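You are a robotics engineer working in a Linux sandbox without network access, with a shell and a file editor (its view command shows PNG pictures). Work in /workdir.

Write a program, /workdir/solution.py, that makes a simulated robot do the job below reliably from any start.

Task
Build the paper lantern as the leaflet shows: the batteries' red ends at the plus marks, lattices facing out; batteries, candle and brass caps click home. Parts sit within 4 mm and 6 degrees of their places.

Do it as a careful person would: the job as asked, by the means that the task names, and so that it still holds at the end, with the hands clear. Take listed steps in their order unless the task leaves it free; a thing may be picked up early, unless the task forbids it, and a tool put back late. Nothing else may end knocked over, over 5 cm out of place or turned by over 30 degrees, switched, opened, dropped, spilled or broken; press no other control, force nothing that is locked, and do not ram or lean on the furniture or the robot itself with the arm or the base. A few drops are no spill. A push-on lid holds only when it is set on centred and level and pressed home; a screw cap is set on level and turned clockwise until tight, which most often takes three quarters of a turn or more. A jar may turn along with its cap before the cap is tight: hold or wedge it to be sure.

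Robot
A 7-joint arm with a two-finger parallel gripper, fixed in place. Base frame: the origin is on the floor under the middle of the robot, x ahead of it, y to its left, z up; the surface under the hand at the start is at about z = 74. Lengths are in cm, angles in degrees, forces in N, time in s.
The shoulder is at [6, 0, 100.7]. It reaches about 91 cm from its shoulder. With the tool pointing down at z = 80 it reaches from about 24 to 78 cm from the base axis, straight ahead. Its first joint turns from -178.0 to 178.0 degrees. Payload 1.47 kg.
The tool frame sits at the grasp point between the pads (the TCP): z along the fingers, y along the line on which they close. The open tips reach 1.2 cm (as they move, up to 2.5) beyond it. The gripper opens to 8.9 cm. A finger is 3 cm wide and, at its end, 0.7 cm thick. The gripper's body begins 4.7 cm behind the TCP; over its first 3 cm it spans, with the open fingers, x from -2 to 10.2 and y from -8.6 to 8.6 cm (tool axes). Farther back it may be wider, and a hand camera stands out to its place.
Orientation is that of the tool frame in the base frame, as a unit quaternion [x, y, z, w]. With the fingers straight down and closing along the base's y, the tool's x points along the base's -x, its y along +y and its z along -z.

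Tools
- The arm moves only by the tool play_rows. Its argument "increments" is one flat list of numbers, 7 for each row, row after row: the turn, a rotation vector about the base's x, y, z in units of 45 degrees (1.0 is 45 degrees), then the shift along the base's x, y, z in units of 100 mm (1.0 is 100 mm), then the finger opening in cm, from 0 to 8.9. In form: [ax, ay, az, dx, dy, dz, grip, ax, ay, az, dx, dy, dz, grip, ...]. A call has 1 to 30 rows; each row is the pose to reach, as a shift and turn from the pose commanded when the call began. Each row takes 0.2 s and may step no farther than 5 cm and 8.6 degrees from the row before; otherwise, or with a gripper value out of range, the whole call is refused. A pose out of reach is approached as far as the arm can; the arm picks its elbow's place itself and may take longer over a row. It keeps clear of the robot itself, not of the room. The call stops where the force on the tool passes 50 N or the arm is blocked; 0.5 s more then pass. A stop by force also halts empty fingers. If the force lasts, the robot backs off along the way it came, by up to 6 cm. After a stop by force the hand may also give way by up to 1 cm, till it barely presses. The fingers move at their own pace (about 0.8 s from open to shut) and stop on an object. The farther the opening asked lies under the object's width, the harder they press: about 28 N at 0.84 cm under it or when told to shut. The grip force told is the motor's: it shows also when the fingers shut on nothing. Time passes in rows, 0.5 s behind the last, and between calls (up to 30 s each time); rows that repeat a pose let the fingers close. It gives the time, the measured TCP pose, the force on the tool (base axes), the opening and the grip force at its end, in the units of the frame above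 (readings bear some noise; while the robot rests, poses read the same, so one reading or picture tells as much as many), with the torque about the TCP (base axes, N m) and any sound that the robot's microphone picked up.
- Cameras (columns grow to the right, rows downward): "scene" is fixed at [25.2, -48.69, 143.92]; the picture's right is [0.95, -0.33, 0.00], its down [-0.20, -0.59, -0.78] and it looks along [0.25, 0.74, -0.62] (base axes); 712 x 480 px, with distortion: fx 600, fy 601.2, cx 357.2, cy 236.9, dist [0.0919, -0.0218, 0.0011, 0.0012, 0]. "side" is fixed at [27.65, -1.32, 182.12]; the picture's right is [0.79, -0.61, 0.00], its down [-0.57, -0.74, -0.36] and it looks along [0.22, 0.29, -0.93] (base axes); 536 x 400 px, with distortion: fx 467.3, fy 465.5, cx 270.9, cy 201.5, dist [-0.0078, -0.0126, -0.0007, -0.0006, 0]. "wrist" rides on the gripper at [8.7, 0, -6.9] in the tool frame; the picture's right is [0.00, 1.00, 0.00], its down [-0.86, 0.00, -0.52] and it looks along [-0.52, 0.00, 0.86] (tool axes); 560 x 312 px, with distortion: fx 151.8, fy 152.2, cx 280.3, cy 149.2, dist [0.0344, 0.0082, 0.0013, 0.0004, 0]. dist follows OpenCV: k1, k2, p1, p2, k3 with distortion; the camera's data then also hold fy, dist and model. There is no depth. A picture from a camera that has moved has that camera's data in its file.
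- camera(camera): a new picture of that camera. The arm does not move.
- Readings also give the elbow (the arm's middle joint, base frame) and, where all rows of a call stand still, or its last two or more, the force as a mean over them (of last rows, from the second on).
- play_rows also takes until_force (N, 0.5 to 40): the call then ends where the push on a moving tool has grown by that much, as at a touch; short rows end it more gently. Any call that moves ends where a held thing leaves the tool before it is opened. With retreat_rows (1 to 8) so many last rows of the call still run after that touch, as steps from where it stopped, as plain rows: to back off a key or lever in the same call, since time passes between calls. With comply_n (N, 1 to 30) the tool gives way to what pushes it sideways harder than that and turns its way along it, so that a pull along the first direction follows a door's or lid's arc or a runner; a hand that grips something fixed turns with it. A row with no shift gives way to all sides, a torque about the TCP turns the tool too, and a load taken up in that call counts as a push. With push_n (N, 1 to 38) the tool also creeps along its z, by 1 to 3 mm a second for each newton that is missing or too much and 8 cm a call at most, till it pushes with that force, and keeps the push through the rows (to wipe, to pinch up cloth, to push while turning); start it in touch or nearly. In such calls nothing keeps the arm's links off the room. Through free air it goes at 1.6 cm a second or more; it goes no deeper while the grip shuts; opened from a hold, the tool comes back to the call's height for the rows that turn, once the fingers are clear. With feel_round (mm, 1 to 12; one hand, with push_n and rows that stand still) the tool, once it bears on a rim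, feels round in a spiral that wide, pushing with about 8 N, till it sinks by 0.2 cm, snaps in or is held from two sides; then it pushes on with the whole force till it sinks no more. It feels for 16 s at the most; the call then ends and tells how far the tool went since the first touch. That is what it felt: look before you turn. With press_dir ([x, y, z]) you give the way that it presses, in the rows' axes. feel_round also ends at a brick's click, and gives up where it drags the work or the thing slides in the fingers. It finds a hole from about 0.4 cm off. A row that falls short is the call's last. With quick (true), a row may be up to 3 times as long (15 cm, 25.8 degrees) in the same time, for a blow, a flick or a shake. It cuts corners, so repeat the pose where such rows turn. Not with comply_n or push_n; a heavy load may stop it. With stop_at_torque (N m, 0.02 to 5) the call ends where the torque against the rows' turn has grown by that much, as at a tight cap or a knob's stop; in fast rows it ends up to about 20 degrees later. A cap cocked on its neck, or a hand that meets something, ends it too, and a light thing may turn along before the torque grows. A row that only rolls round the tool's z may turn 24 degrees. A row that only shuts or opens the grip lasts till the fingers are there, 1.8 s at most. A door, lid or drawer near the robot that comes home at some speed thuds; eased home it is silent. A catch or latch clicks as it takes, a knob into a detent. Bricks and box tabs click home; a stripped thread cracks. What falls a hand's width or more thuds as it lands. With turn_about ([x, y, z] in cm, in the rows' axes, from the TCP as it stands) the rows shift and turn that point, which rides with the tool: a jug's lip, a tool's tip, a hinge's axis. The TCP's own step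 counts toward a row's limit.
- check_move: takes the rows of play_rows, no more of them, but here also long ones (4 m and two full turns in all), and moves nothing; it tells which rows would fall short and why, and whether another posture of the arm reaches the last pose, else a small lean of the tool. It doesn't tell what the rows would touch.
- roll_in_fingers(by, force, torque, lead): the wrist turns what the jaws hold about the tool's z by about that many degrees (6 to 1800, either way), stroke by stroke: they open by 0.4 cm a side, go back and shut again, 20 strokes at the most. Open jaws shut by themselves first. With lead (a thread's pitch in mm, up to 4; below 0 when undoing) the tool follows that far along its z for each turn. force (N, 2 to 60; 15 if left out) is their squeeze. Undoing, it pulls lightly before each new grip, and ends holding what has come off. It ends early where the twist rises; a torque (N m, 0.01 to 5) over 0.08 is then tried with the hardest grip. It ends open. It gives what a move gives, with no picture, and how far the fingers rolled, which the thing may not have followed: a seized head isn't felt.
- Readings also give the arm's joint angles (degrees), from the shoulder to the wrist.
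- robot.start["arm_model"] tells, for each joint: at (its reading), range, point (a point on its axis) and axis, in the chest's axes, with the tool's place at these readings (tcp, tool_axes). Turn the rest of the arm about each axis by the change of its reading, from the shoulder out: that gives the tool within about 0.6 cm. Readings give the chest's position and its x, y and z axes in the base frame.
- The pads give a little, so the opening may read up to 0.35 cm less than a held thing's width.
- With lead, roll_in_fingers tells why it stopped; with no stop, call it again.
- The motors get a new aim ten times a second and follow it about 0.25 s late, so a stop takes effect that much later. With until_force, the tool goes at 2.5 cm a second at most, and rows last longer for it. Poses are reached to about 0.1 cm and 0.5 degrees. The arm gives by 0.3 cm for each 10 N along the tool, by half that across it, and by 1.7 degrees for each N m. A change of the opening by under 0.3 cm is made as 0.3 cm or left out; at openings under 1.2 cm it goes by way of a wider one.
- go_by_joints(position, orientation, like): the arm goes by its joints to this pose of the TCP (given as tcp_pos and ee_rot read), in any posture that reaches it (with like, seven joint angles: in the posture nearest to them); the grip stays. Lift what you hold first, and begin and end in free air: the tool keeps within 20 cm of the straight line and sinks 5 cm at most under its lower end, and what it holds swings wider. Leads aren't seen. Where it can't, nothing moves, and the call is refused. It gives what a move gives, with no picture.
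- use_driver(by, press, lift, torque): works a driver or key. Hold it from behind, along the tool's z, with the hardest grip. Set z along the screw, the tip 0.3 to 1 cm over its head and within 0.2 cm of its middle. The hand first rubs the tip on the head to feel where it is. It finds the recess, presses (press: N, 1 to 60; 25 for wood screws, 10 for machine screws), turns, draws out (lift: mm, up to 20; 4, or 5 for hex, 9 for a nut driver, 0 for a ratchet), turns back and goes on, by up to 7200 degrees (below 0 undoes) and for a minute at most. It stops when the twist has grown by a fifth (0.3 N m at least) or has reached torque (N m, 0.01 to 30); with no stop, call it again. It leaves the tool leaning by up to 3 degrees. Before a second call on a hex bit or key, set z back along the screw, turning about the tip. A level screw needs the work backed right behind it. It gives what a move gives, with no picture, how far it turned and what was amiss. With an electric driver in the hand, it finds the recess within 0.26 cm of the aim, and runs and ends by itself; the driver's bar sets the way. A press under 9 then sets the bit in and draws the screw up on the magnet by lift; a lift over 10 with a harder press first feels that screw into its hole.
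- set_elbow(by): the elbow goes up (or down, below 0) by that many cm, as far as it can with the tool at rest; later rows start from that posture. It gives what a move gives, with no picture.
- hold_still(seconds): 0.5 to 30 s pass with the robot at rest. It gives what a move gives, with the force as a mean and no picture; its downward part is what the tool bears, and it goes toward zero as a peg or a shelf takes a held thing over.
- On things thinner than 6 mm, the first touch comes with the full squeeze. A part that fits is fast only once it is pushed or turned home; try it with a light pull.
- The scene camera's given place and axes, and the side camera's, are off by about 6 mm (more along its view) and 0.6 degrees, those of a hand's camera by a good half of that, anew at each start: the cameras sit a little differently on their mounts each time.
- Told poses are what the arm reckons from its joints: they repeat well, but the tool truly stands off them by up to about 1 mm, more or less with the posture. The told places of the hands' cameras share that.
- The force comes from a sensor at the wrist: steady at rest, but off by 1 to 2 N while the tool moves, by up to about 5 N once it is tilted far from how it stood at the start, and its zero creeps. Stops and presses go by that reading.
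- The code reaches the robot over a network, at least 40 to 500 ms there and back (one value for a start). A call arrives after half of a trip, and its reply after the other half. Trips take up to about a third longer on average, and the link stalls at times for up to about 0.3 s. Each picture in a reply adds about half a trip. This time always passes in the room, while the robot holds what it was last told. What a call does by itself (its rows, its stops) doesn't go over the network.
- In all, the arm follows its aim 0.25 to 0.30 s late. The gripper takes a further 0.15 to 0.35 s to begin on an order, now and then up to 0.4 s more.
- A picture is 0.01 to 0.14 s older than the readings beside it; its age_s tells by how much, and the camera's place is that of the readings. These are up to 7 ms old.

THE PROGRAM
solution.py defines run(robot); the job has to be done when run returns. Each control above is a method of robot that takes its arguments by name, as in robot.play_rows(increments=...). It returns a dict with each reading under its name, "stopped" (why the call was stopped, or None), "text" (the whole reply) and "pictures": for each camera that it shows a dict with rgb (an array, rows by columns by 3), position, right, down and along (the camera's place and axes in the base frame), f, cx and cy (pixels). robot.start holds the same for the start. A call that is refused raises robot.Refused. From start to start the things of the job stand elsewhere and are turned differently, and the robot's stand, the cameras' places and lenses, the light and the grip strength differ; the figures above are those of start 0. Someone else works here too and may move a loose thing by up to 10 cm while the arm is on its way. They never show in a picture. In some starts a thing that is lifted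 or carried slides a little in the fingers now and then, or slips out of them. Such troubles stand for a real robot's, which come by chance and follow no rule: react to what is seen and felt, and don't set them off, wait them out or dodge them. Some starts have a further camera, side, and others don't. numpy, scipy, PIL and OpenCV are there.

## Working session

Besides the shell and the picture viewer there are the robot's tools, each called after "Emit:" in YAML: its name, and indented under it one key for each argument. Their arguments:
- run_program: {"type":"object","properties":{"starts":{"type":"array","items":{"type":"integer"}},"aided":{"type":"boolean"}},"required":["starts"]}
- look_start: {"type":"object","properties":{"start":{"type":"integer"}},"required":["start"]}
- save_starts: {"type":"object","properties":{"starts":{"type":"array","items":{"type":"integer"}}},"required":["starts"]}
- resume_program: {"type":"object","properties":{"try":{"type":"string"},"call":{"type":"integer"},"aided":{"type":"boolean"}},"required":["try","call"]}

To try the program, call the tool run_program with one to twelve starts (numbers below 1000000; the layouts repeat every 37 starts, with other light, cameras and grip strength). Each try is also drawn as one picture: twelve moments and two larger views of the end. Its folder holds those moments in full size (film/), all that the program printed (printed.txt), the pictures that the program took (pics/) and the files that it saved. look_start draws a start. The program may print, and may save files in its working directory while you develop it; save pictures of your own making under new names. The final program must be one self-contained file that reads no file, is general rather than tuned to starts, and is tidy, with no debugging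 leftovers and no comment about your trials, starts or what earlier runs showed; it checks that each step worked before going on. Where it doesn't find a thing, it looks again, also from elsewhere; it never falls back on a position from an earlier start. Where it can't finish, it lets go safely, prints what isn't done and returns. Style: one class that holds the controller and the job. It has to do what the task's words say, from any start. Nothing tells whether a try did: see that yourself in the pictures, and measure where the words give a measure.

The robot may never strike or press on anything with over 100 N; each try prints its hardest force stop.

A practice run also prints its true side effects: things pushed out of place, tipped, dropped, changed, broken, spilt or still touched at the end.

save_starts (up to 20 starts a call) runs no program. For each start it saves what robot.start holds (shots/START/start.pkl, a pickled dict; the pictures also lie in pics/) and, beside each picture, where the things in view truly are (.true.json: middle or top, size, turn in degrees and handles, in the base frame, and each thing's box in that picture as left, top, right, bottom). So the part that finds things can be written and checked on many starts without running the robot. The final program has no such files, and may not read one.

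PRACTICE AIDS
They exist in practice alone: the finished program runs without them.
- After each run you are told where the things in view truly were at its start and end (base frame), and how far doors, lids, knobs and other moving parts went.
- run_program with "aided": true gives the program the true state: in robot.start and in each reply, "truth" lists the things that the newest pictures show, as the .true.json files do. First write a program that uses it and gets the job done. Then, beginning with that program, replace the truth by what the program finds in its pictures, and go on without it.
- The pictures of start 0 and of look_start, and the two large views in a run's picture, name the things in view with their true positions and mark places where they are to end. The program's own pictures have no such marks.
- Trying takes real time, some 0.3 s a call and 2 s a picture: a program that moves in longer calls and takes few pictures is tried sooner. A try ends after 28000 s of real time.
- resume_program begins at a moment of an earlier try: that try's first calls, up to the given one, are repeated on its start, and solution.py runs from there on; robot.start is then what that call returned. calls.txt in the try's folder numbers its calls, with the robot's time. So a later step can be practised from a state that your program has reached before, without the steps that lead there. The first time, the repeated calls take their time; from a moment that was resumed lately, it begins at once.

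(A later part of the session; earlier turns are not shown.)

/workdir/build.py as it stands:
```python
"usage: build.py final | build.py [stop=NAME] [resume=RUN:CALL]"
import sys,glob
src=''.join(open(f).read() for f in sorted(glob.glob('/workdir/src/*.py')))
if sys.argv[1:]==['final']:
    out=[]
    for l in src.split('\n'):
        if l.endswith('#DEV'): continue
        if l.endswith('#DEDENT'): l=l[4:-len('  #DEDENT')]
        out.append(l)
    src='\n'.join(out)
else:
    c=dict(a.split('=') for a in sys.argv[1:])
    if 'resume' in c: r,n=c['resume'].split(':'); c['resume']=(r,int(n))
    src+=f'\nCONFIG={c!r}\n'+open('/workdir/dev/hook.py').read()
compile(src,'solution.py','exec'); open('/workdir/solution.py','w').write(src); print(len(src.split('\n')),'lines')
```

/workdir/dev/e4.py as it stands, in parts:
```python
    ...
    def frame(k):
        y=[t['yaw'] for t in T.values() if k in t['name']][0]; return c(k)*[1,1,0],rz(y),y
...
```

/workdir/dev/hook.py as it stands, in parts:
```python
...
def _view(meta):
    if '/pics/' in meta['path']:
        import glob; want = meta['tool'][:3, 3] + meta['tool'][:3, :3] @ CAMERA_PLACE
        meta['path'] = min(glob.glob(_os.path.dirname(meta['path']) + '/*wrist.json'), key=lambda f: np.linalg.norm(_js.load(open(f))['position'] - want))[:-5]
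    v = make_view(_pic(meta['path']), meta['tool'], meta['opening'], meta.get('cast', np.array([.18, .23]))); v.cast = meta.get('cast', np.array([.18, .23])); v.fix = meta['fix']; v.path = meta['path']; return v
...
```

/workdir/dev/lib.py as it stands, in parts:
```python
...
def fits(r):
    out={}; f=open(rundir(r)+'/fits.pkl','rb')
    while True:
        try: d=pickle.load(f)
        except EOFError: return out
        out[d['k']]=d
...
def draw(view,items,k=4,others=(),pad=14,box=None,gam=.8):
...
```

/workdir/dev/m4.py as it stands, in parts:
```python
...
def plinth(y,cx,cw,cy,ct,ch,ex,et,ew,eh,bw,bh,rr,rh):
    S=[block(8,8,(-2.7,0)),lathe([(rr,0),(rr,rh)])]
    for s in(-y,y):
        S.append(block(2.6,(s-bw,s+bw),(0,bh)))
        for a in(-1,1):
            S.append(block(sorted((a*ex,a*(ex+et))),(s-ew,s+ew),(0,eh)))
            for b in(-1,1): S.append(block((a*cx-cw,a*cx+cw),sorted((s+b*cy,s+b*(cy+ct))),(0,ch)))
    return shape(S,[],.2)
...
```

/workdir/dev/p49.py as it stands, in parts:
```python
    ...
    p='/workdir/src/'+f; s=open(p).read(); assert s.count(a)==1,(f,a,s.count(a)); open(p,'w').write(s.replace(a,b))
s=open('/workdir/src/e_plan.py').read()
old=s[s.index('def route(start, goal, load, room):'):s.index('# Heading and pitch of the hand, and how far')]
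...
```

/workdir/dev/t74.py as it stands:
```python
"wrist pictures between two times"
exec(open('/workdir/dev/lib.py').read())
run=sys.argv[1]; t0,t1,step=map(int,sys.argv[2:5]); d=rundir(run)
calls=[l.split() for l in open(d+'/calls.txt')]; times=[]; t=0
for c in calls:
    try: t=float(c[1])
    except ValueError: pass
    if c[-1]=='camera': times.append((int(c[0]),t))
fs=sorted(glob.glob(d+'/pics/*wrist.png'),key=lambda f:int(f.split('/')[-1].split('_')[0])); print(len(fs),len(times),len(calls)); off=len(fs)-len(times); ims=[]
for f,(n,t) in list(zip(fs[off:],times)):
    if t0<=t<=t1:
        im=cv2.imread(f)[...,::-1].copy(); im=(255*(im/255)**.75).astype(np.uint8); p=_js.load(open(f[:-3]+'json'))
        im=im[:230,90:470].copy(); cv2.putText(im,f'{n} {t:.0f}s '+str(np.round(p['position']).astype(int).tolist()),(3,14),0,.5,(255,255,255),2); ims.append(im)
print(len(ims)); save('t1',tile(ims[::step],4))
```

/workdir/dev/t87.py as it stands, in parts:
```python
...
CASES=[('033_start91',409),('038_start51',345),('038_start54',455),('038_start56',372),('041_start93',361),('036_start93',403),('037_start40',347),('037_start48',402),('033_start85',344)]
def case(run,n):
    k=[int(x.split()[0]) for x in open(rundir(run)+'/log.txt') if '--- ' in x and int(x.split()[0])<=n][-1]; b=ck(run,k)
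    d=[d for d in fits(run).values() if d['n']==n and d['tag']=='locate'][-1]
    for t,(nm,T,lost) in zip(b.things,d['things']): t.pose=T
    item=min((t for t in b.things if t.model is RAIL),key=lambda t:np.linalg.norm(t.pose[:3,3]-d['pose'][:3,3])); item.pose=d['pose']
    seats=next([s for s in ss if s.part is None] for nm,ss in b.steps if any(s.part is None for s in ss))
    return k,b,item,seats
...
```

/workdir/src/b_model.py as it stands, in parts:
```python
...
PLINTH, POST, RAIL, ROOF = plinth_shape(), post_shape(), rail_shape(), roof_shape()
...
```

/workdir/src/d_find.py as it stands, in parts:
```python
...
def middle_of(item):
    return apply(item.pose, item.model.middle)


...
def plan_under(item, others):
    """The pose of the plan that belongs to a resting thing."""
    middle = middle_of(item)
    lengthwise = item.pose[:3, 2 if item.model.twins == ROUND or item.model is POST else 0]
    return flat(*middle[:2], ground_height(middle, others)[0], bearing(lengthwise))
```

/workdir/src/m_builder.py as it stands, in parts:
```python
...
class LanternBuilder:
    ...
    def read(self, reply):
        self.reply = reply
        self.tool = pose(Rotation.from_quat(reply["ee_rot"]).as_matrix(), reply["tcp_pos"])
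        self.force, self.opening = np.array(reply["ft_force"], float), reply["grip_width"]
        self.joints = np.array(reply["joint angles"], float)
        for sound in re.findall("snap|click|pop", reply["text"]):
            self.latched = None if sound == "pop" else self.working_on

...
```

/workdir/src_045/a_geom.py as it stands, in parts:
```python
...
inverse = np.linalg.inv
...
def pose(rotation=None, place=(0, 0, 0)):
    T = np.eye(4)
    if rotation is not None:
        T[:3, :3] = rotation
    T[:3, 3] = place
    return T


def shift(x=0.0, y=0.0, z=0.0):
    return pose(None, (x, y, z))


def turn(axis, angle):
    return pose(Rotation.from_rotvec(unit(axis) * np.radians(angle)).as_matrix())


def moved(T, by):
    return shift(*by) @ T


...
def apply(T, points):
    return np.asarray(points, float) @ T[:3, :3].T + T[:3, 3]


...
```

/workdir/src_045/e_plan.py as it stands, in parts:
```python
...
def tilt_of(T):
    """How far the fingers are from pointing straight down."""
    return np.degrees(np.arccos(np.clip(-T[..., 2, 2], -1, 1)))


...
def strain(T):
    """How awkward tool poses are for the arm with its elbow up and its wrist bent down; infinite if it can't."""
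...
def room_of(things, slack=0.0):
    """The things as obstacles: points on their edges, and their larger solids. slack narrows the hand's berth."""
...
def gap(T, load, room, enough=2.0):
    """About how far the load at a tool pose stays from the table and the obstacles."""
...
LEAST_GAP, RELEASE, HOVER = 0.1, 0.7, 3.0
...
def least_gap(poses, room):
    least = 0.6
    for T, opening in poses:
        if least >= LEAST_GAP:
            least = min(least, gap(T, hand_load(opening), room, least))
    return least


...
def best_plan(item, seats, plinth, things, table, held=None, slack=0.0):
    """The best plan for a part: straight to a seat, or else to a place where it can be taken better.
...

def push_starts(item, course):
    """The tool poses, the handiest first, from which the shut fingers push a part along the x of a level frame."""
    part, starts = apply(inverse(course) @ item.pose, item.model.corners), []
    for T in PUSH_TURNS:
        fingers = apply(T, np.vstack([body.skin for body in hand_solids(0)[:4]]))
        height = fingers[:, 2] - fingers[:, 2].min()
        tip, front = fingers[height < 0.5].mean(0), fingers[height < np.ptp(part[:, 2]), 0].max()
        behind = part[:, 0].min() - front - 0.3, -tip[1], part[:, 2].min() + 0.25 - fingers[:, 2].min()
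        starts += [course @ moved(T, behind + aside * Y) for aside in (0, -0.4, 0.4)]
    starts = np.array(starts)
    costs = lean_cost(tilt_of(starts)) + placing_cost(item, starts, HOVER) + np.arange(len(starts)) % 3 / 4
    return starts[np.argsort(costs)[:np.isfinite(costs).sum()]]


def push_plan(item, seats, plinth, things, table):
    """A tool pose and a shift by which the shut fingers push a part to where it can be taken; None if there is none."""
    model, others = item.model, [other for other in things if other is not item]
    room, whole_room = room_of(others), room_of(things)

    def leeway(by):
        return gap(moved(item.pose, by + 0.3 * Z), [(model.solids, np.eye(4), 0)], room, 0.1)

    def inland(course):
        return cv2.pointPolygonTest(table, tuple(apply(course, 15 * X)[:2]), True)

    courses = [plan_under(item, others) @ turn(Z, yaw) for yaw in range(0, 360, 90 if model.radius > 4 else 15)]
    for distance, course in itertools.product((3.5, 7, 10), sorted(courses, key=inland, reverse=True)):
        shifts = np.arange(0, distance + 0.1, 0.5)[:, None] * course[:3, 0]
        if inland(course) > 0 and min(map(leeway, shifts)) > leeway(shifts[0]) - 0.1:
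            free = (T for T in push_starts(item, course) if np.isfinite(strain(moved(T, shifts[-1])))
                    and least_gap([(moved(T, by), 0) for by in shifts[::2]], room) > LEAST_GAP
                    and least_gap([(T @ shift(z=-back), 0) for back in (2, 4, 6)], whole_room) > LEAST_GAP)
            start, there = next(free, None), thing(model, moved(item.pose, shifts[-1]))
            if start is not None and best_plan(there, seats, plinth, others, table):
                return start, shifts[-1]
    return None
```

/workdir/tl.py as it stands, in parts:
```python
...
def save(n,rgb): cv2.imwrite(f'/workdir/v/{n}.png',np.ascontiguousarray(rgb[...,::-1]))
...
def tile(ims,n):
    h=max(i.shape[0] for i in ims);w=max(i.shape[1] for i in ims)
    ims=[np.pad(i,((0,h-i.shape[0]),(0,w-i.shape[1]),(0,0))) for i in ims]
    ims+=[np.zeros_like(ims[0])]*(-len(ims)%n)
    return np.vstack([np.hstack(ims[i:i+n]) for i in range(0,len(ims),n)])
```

```bash
cd /workdir && cat > dev/t88.py <<'EOF'
exec(open('/workdir/dev/t87.py').read())
for run,n in CASES[1:2]+CASES[3:5]:
    k,b,item,seats=case(run,n); model=RAIL; things=b.things; others=[o for o in things if o is not item]; room,whole=room_of(others),room_of(things)
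    leeway=lambda by: gap(moved(item.pose, by + 0.3 * Z), [(model.solids, np.eye(4), 0)], room, 0.1)
    print(run,middle_of(item),'z axis',item.pose[:3,2],'plinth',b.plinth.pose[:3,3])
    for yaw in range(0,360,90):
        course=plan_under(item,others)@turn(Z,yaw); shifts=np.arange(0,7.1,.5)[:,None]*course[:3,0]
        S=push_starts(item,course); out=[]
        for up in (0,.67):
            ok=[T for T in (moved(T,up*Z) for T in S) if np.isfinite(strain(moved(T,shifts[7]))) and least_gap([(moved(T,by),0) for by in shifts[:8:2]],room)>LEAST_GAP and least_gap([(T@shift(z=-bk),0) for bk in (2,4,6)],whole)>LEAST_GAP]
            out.append((len(ok),ok and round(float(tilt_of(ok[0])))))
        print('  ',course[:3,0],'inland',round(cv2.pointPolygonTest(b.table,tuple(apply(course,15*X)[:2]),True),1),'leeway',np.array([leeway(s) for s in shifts[::2]]),out)
EOF
python dev/t88.py; python dev/t74.py 038_start51 0 0 1 >/dev/null 2>&1; python - <<'EOF'
exec(open('/workdir/dev/lib.py').read())
ims=[]
for run,n in (('038_start51',345),('038_start56',372),('038_start54',455)):
    d=[d for d in fits(run).values() if d['n']==n and d['tag']=='locate'][-1]
    for m in d['views'][:2]: ims.append(draw(_view(dict(m)),[(RAIL,d['pose'])],1.4,box=(100,0,460,240)))
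save('t1',tile([ims[k] for k in (0,2,4,1,3,5)],3))
EOF
```

```text
038_start51 [40.39 -7.77 74.96] z axis [-0.1   0.37  0.92] plinth [47.8   4.53 76.8 ]
   [0.97 0.26 0.  ] inland 29.4 leeway [ 0.1  -0.35 -0.95 -1.39 -1.39 -1.37 -1.28 -1.38] [(114, 20), (393, 0)]
   [-0.26  0.97  0.  ] inland 11.0 leeway [ 0.1  -0.56 -1.37 -1.39 -1.39 -1.39 -1.39 -1.39] [(0, []), (6, 31)]
   [-0.97 -0.26  0.  ] inland 0.5 leeway [ 0.1   0.1   0.1   0.1   0.07  0.    0.   -0.  ] [(0, []), (0, [])]
   [ 0.26 -0.97  0.  ] inland 18.9 leeway [ 0.1  -0.1  -0.36 -0.36 -0.36 -0.39 -0.39 -0.82] [(134, 20), (134, 20)]
038_start56 [43.73 14.04 75.07] z axis [-0.49 -0.5   0.72] plinth [36.96 36.24 76.8 ]
   [-0.72  0.7   0.  ] inland 5.0 leeway [0.1 0.1 0.1 0.1 0.1 0.1 0.1 0.1] [(371, 0), (458, 0)]
   [-0.7  -0.72  0.  ] inland -10.0 leeway [0.1 0.1 0.1 0.1 0.1 0.1 0.1 0.1] [(0, []), (0, [])]
   [ 0.72 -0.7   0.  ] inland 5.1 leeway [0.1 0.1 0.1 0.1 0.1 0.1 0.1 0.1] [(143, 12), (144, 12)]
   [0.7  0.72 0.  ] inland 20.0 leeway [ 0.1  -0.29 -0.28 -0.32 -0.32 -0.32 -0.32 -0.32] [(183, 12), (329, 12)]
041_start93 [43.74 13.96 75.07] z axis [-0.5  -0.51  0.7 ] plinth [37.05 36.1  76.8 ]
   [-0.71  0.7   0.  ] inland 5.0 leeway [0.1 0.1 0.1 0.1 0.1 0.1 0.1 0.1] [(406, 0), (474, 0)]
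   [-0.7  -0.71  0.  ] inland -10.0 leeway [0.1 0.1 0.1 0.1 0.1 0.1 0.1 0.1] [(0, []), (0, [])]
   [ 0.71 -0.7   0.  ] inland 5.0 leeway [0.1 0.1 0.1 0.1 0.1 0.1 0.1 0.1] [(147, 12), (147, 12)]
   [0.7  0.71 0.  ] inland 20.0 leeway [ 0.1  -0.29 -0.28 -0.38 -0.38 -0.38 -0.38 -0.38] [(230, 12), (355, 12)]
```

View /workdir/v/t1.png

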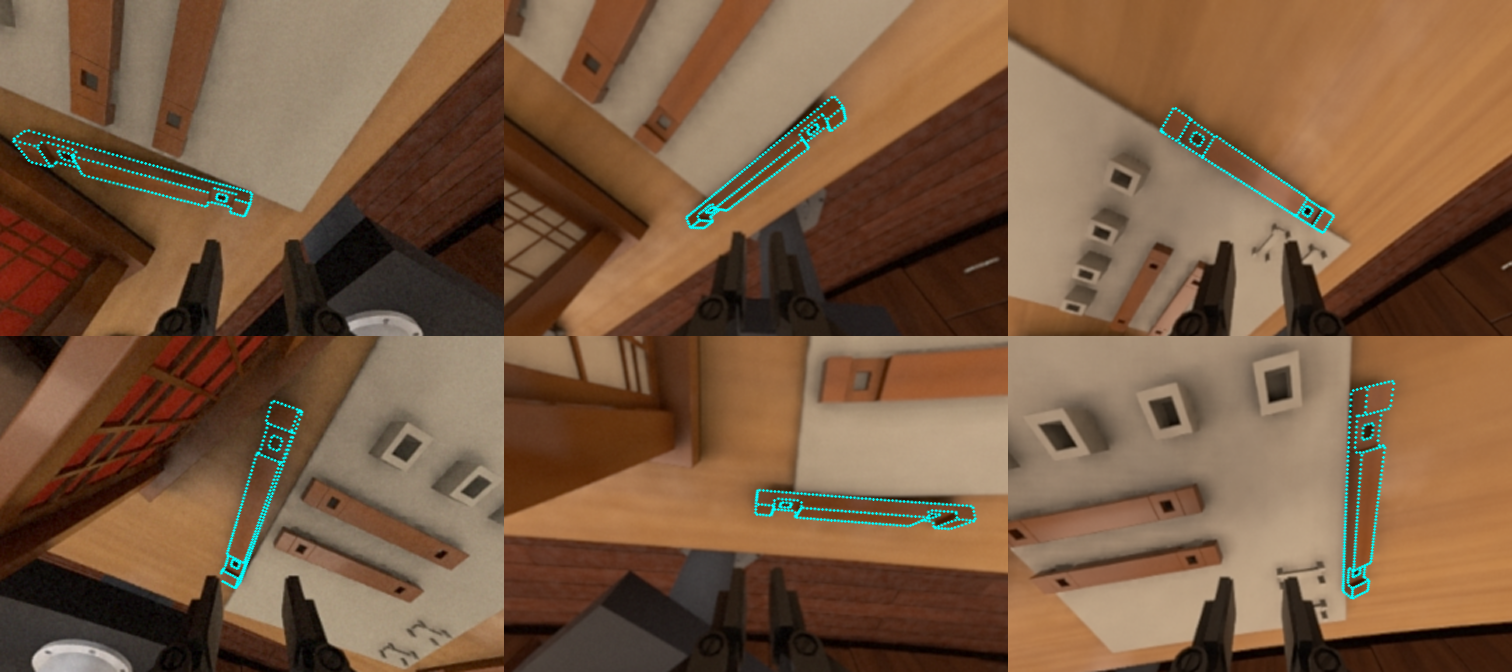

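```bash
cd /workdir && cat > dev/p54.py <<'EOF'
def sub(f,a,b):
    p='/workdir/src/'+f; s=open(p).read(); assert s.count(a)==1,(f,a,s.count(a)); open(p,'w').write(s.replace(a,b))
sub('e_plan.py','''def push_starts(item, course):
    """The tool poses, the handiest first, from which the shut fingers push a part along the x of a level frame."""
    part, starts = apply(inverse(course) @ item.pose, item.model.corners), []
''','''def is_propped(item):
    """Whether a rail lies aslant on an edge, from which it slides off once it is pushed along."""
    return item.model is RAIL and 0.2 < abs(item.pose[2, 1]) < 0.97


def push_starts(item, course):
    """The tool poses, the handiest first, from which the shut fingers push a part along the x of a level frame."""
    part, starts = apply(inverse(course) @ item.pose, item.model.corners), []
    level = part[:, 2].min() + (1.05 if is_propped(item) else 0.25)
''')
sub('e_plan.py','''-tip[1], part[:, 2].min() + 0.25 - fingers[:, 2].min()
''','''-tip[1], level - fingers[:, 2].min()
''')
sub('e_plan.py','''    courses = [plan_under(item, others) @ turn(Z, yaw) for yaw in range(0, 360, 90 if model.radius > 4 else 15)]
    for distance, course in itertools.product((3.5, 7, 10), sorted(courses, key=inland, reverse=True)):
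''','''    courses = [plan_under(item, others) @ turn(Z, yaw) for yaw in range(0, 360, 90 if model.radius > 4 else 15)]
    courses.sort(key=lambda course: 99 * is_propped(item) * abs(course[:3, 0] @ item.pose[:3, 0]) + inland(course))
    for distance, course in itertools.product((3.5, 7, 10), courses[::-1]):
''')
sub('e_plan.py','''            if start is not None and best_plan(there, seats, plinth, others, table):
''','''            if start is not None and (is_propped(item) or best_plan(there, seats, plinth, others, table)):
''')
EOF
python dev/p54.py && python dev/t87.py | cut -c1-20,60-260; python build.py resume=038_start56:352 "stop=upper rails"; grep -n -- '--- lower' runs/038_start56/log.txt
```

```text
033_start91 405 [ 42] tilt 24 plan (None, np.float64(10.1), 2.7, array([ -0.32,   0.  ,  -2.76,  46.59,   0.  , 173.87]), 37) push (array([ 3.5 , -0.11,  0.  ]), 0) 1+0s
038_start51 337 [40.ilt 22 plan None push None 1+1s
038_start54 451 [ 42] tilt 24 plan (None, np.float64(6.5), 2.7, array([ -0.32,   0.  ,   2.76, 173.87,  -0.  ,  46.59]), 37) push (array([ 3.5, -0.1,  0. ]), 0) 0+0s
038_start56 352 [43.ilt 44 plan None push (array([ 2.5 , -2.45,  0.  ]), 12) 0+0s
041_start93 341 [43.ilt 45 plan None push (array([ 2.49, -2.46,  0.  ]), 12) 0+0s
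036_start93 383 [43.ilt 44 plan None push (array([ 2.5 , -2.45,  0.  ]), 12) 0+0s
037_start40 326 [59.ilt 26 plan (('lower rails', 1), np.float64(3.9), 2.7, array([  0. ,   0. ,   2.5,   0. , 180. ,   0. ]), 26) push (array([-2.27,  2.66,  0.  ]), 0) 0+0s
037_start48 382 [ 28ilt 26 plan (('lower rails', 1), np.float64(4.4), 2.7, array([ -0.33,   0.  ,   2.48,   0.  , 172.5 ,   0.  ]), 27) push (array([0.19, 3.49, 0.  ]), 0) 0+0s
033_start85 324 [ 28 26 plan (('lower rails', 1), np.float64(4.4), 2.7, array([ -0.33,   0.  ,   2.48,   0.  , 172.5 ,   0.  ]), 27) push (array([0.19, 3.49, 0.  ]), 0) 0+0s
2613 lines
179:352 678s --- lower rails cpu 58
190:386 738s --- lower rails cpu 66
199:403 763s --- lower rails cpu 69
212:430 808s --- lower rails cpu 77
```

Emit:
resume_program:
  try: "038_start56"
  call: 352
  aided: true

```text
start 56: the program ran to its end; ended at 828 s after 89 calls; force stops 0; side effects: none; picture: runs/047_start56/film.png
truly, at the start (base frame, cm): lantern plinth middle [36.9, 36.2, 76.0], turned -138.0 degrees; grooved post middle [58.6, 32.4, 83.0], turned -40.0 degrees; grooved post middle [63.6, 28.2, 83.0], turned -40.0 degrees; grooved post middle [68.6, 24.1, 83.0], turned -40.0 degrees; grooved post middle [73.6, 19.9, 83.0], turned -40.0 degrees; cream lattice panel middle [12.4, 67.2, 80.7], turned -45.0 degrees; red lattice panel middle [22.6, 57.0, 80.7], turned -45.0 degrees; cream lattice panel middle [17.4, 72.1, 80.7], turned -45.0 degrees; red lattice panel middle [27.6, 62.0, 80.7], turned -45.0 degrees; top rail middle [43.7, 14.0, 75.1], turned 135.0 degrees; top rail middle [52.1, 17.8, 75.4], turned -40.0 degrees; top rail middle [55.3, 21.7, 75.4], turned -40.0 degrees; top rail middle [58.5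, 25.5, 75.4], turned -40.0 degrees; lantern roof middle [15.4, 46.1, 77.1], turned -104.0 degrees; lantern battery middle [61.0, 1.5, 75.5], turned -78.0 degrees; lantern battery middle [64.2, 8.6, 75.9], turned -40.0 degrees
truly, at the end (base frame, cm): lantern plinth middle [36.9, 36.2, 76.0], turned -138.0 degrees; grooved post middle [37.4, 44.7, 83.0], turned -138.0 degrees; grooved post middle [45.4, 35.8, 83.0], turned 132.0 degrees; grooved post middle [36.5, 27.8, 83.0], turned 42.0 degrees; grooved post middle [28.5, 36.6, 83.0], turned -48.0 degrees; cream lattice panel middle [32.9, 40.7, 82.7], turned -138.0 degrees; red lattice panel middle [41.4, 40.3, 82.7], turned 132.0 degrees; cream lattice panel middle [40.9, 31.8, 82.7], turned 42.0 degrees; red lattice panel middle [32.5, 32.2, 82.7], turned -48.0 degrees; top rail middle [33.0, 40.8, 89.4], turned -138.0 degrees; top rail middle [41.0, 31.8, 89.4], turned 42.0 degrees; top rail middle [55.3, 21.7, 75.4], turned -40.0 degrees; top rail middle [58.5, 25.5, 75.4], turned -40.0 degrees; lantern roof middle [15.4, 46.1, 77.1], turned -104.0 degrees; lantern battery middle [34.8, 38.8, 77.9], turned -138.0 degrees; lantern battery middle [39.3, 33.8, 77.9], turned -138.0 degrees
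372 705s PUSHING rail
```

```bash
cd /workdir && python build.py final && python dev/lint.py; awk 'length>120' solution.py | wc -l; wc -l solution.py; cp solution.py final_048.py; rm -rf src_048; cp -r src src_048; python -c "import ast;ast.parse(open('solution.py').read())"; sed -n 1,60p solution.py
```

```text
2434 lines
unused def __init__
single kw return_index; single kw borderMode; single kw endpoint; single kw reverse; single kw borderType; single kw orientation; single kw flags; 
fields never read ['plain', 'spacing']
0
2433 solution.py
"""Builds the paper lantern.

Lengths are in cm, angles in degrees and forces in N. A pose is a 4 x 4 matrix.
Every part has a model made of convex solids. The models are fitted to the edges
in the pictures, and they keep the hand clear of everything that has been seen.
"""
import contextlib
import itertools
import re
from types import SimpleNamespace

import cv2
import numpy as np
from scipy.spatial import ConvexHull, cKDTree
from scipy.spatial.transform import Rotation

X, Y, Z = np.eye(3)
inverse = np.linalg.inv


# ---------------------------------------------------------------- poses

def unit(v):
    v = np.asarray(v, float)
    return v / np.maximum(np.linalg.norm(v, axis=-1, keepdims=True), 1e-12)


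def pose(rotation=None, place=(0, 0, 0)):
    T = np.eye(4)
    if rotation is not None:
        T[:3, :3] = rotation
    T[:3, 3] = place
    return T


def shift(x=0.0, y=0.0, z=0.0):
    return pose(None, (x, y, z))


def turn(axis, angle):
    return pose(Rotation.from_rotvec(unit(axis) * np.radians(angle)).as_matrix())


def moved(T, by):
    return shift(*by) @ T


def nudge(v):
    """The pose given by a shift and a rotation vector in degrees."""
    return pose(Rotation.from_rotvec(np.radians(v[3:])).as_matrix(), v[:3])


def apply(T, points):
    return np.asarray(points, float) @ T[:3, :3].T + T[:3, 3]


def rotation_between(A, B):
    """The rotation vector, in degrees and base axes, that leads from A to B."""
    return np.degrees(Rotation.from_matrix(B[:3, :3] @ A[:3, :3].T).as_rotvec())
```

```bash
cd /workdir && grep -n "plain\b\|spacing" solution.py | head -20
```

```text
92:def along_edge(a, b, spacing):
93:    count = max(1, round(np.linalg.norm(b - a) / spacing))
158:def shape(name, solids, marks=(), plain=(), spacing=0.3, middle=None, **traits):
161:    marks are further edges; plain solids take up room but have no edges worth looking for.
166:            points = along_edge(a, b, spacing)
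175:    solids = [*solids, *plain]
294:    return shape(name, [block(14.4, 16.4, (-0.8, 0))], plain=holders, spacing=1.0, colours=colours,
317:    return shape("leaflet", [board], spacing=1.5, colours=[("grey", spots(range(-18, 19, 6), [0.4], [0.7]))],
389:    return shape("battery", [lathe([(0.68, -2.48), (0.68, 2.38)])], band(0.68, 0.95), spacing=0.2, middle=(0, 0, 0),
405:    return shape("cap", [lathe([(0.82, 0), (0.82, 1.2), (0.65, 1.55), (0.3, 1.8)], 20)], spacing=0.15,
871:    """The poses of a panel that would explain the four-sided patches of its paper's colour in a view."""
```

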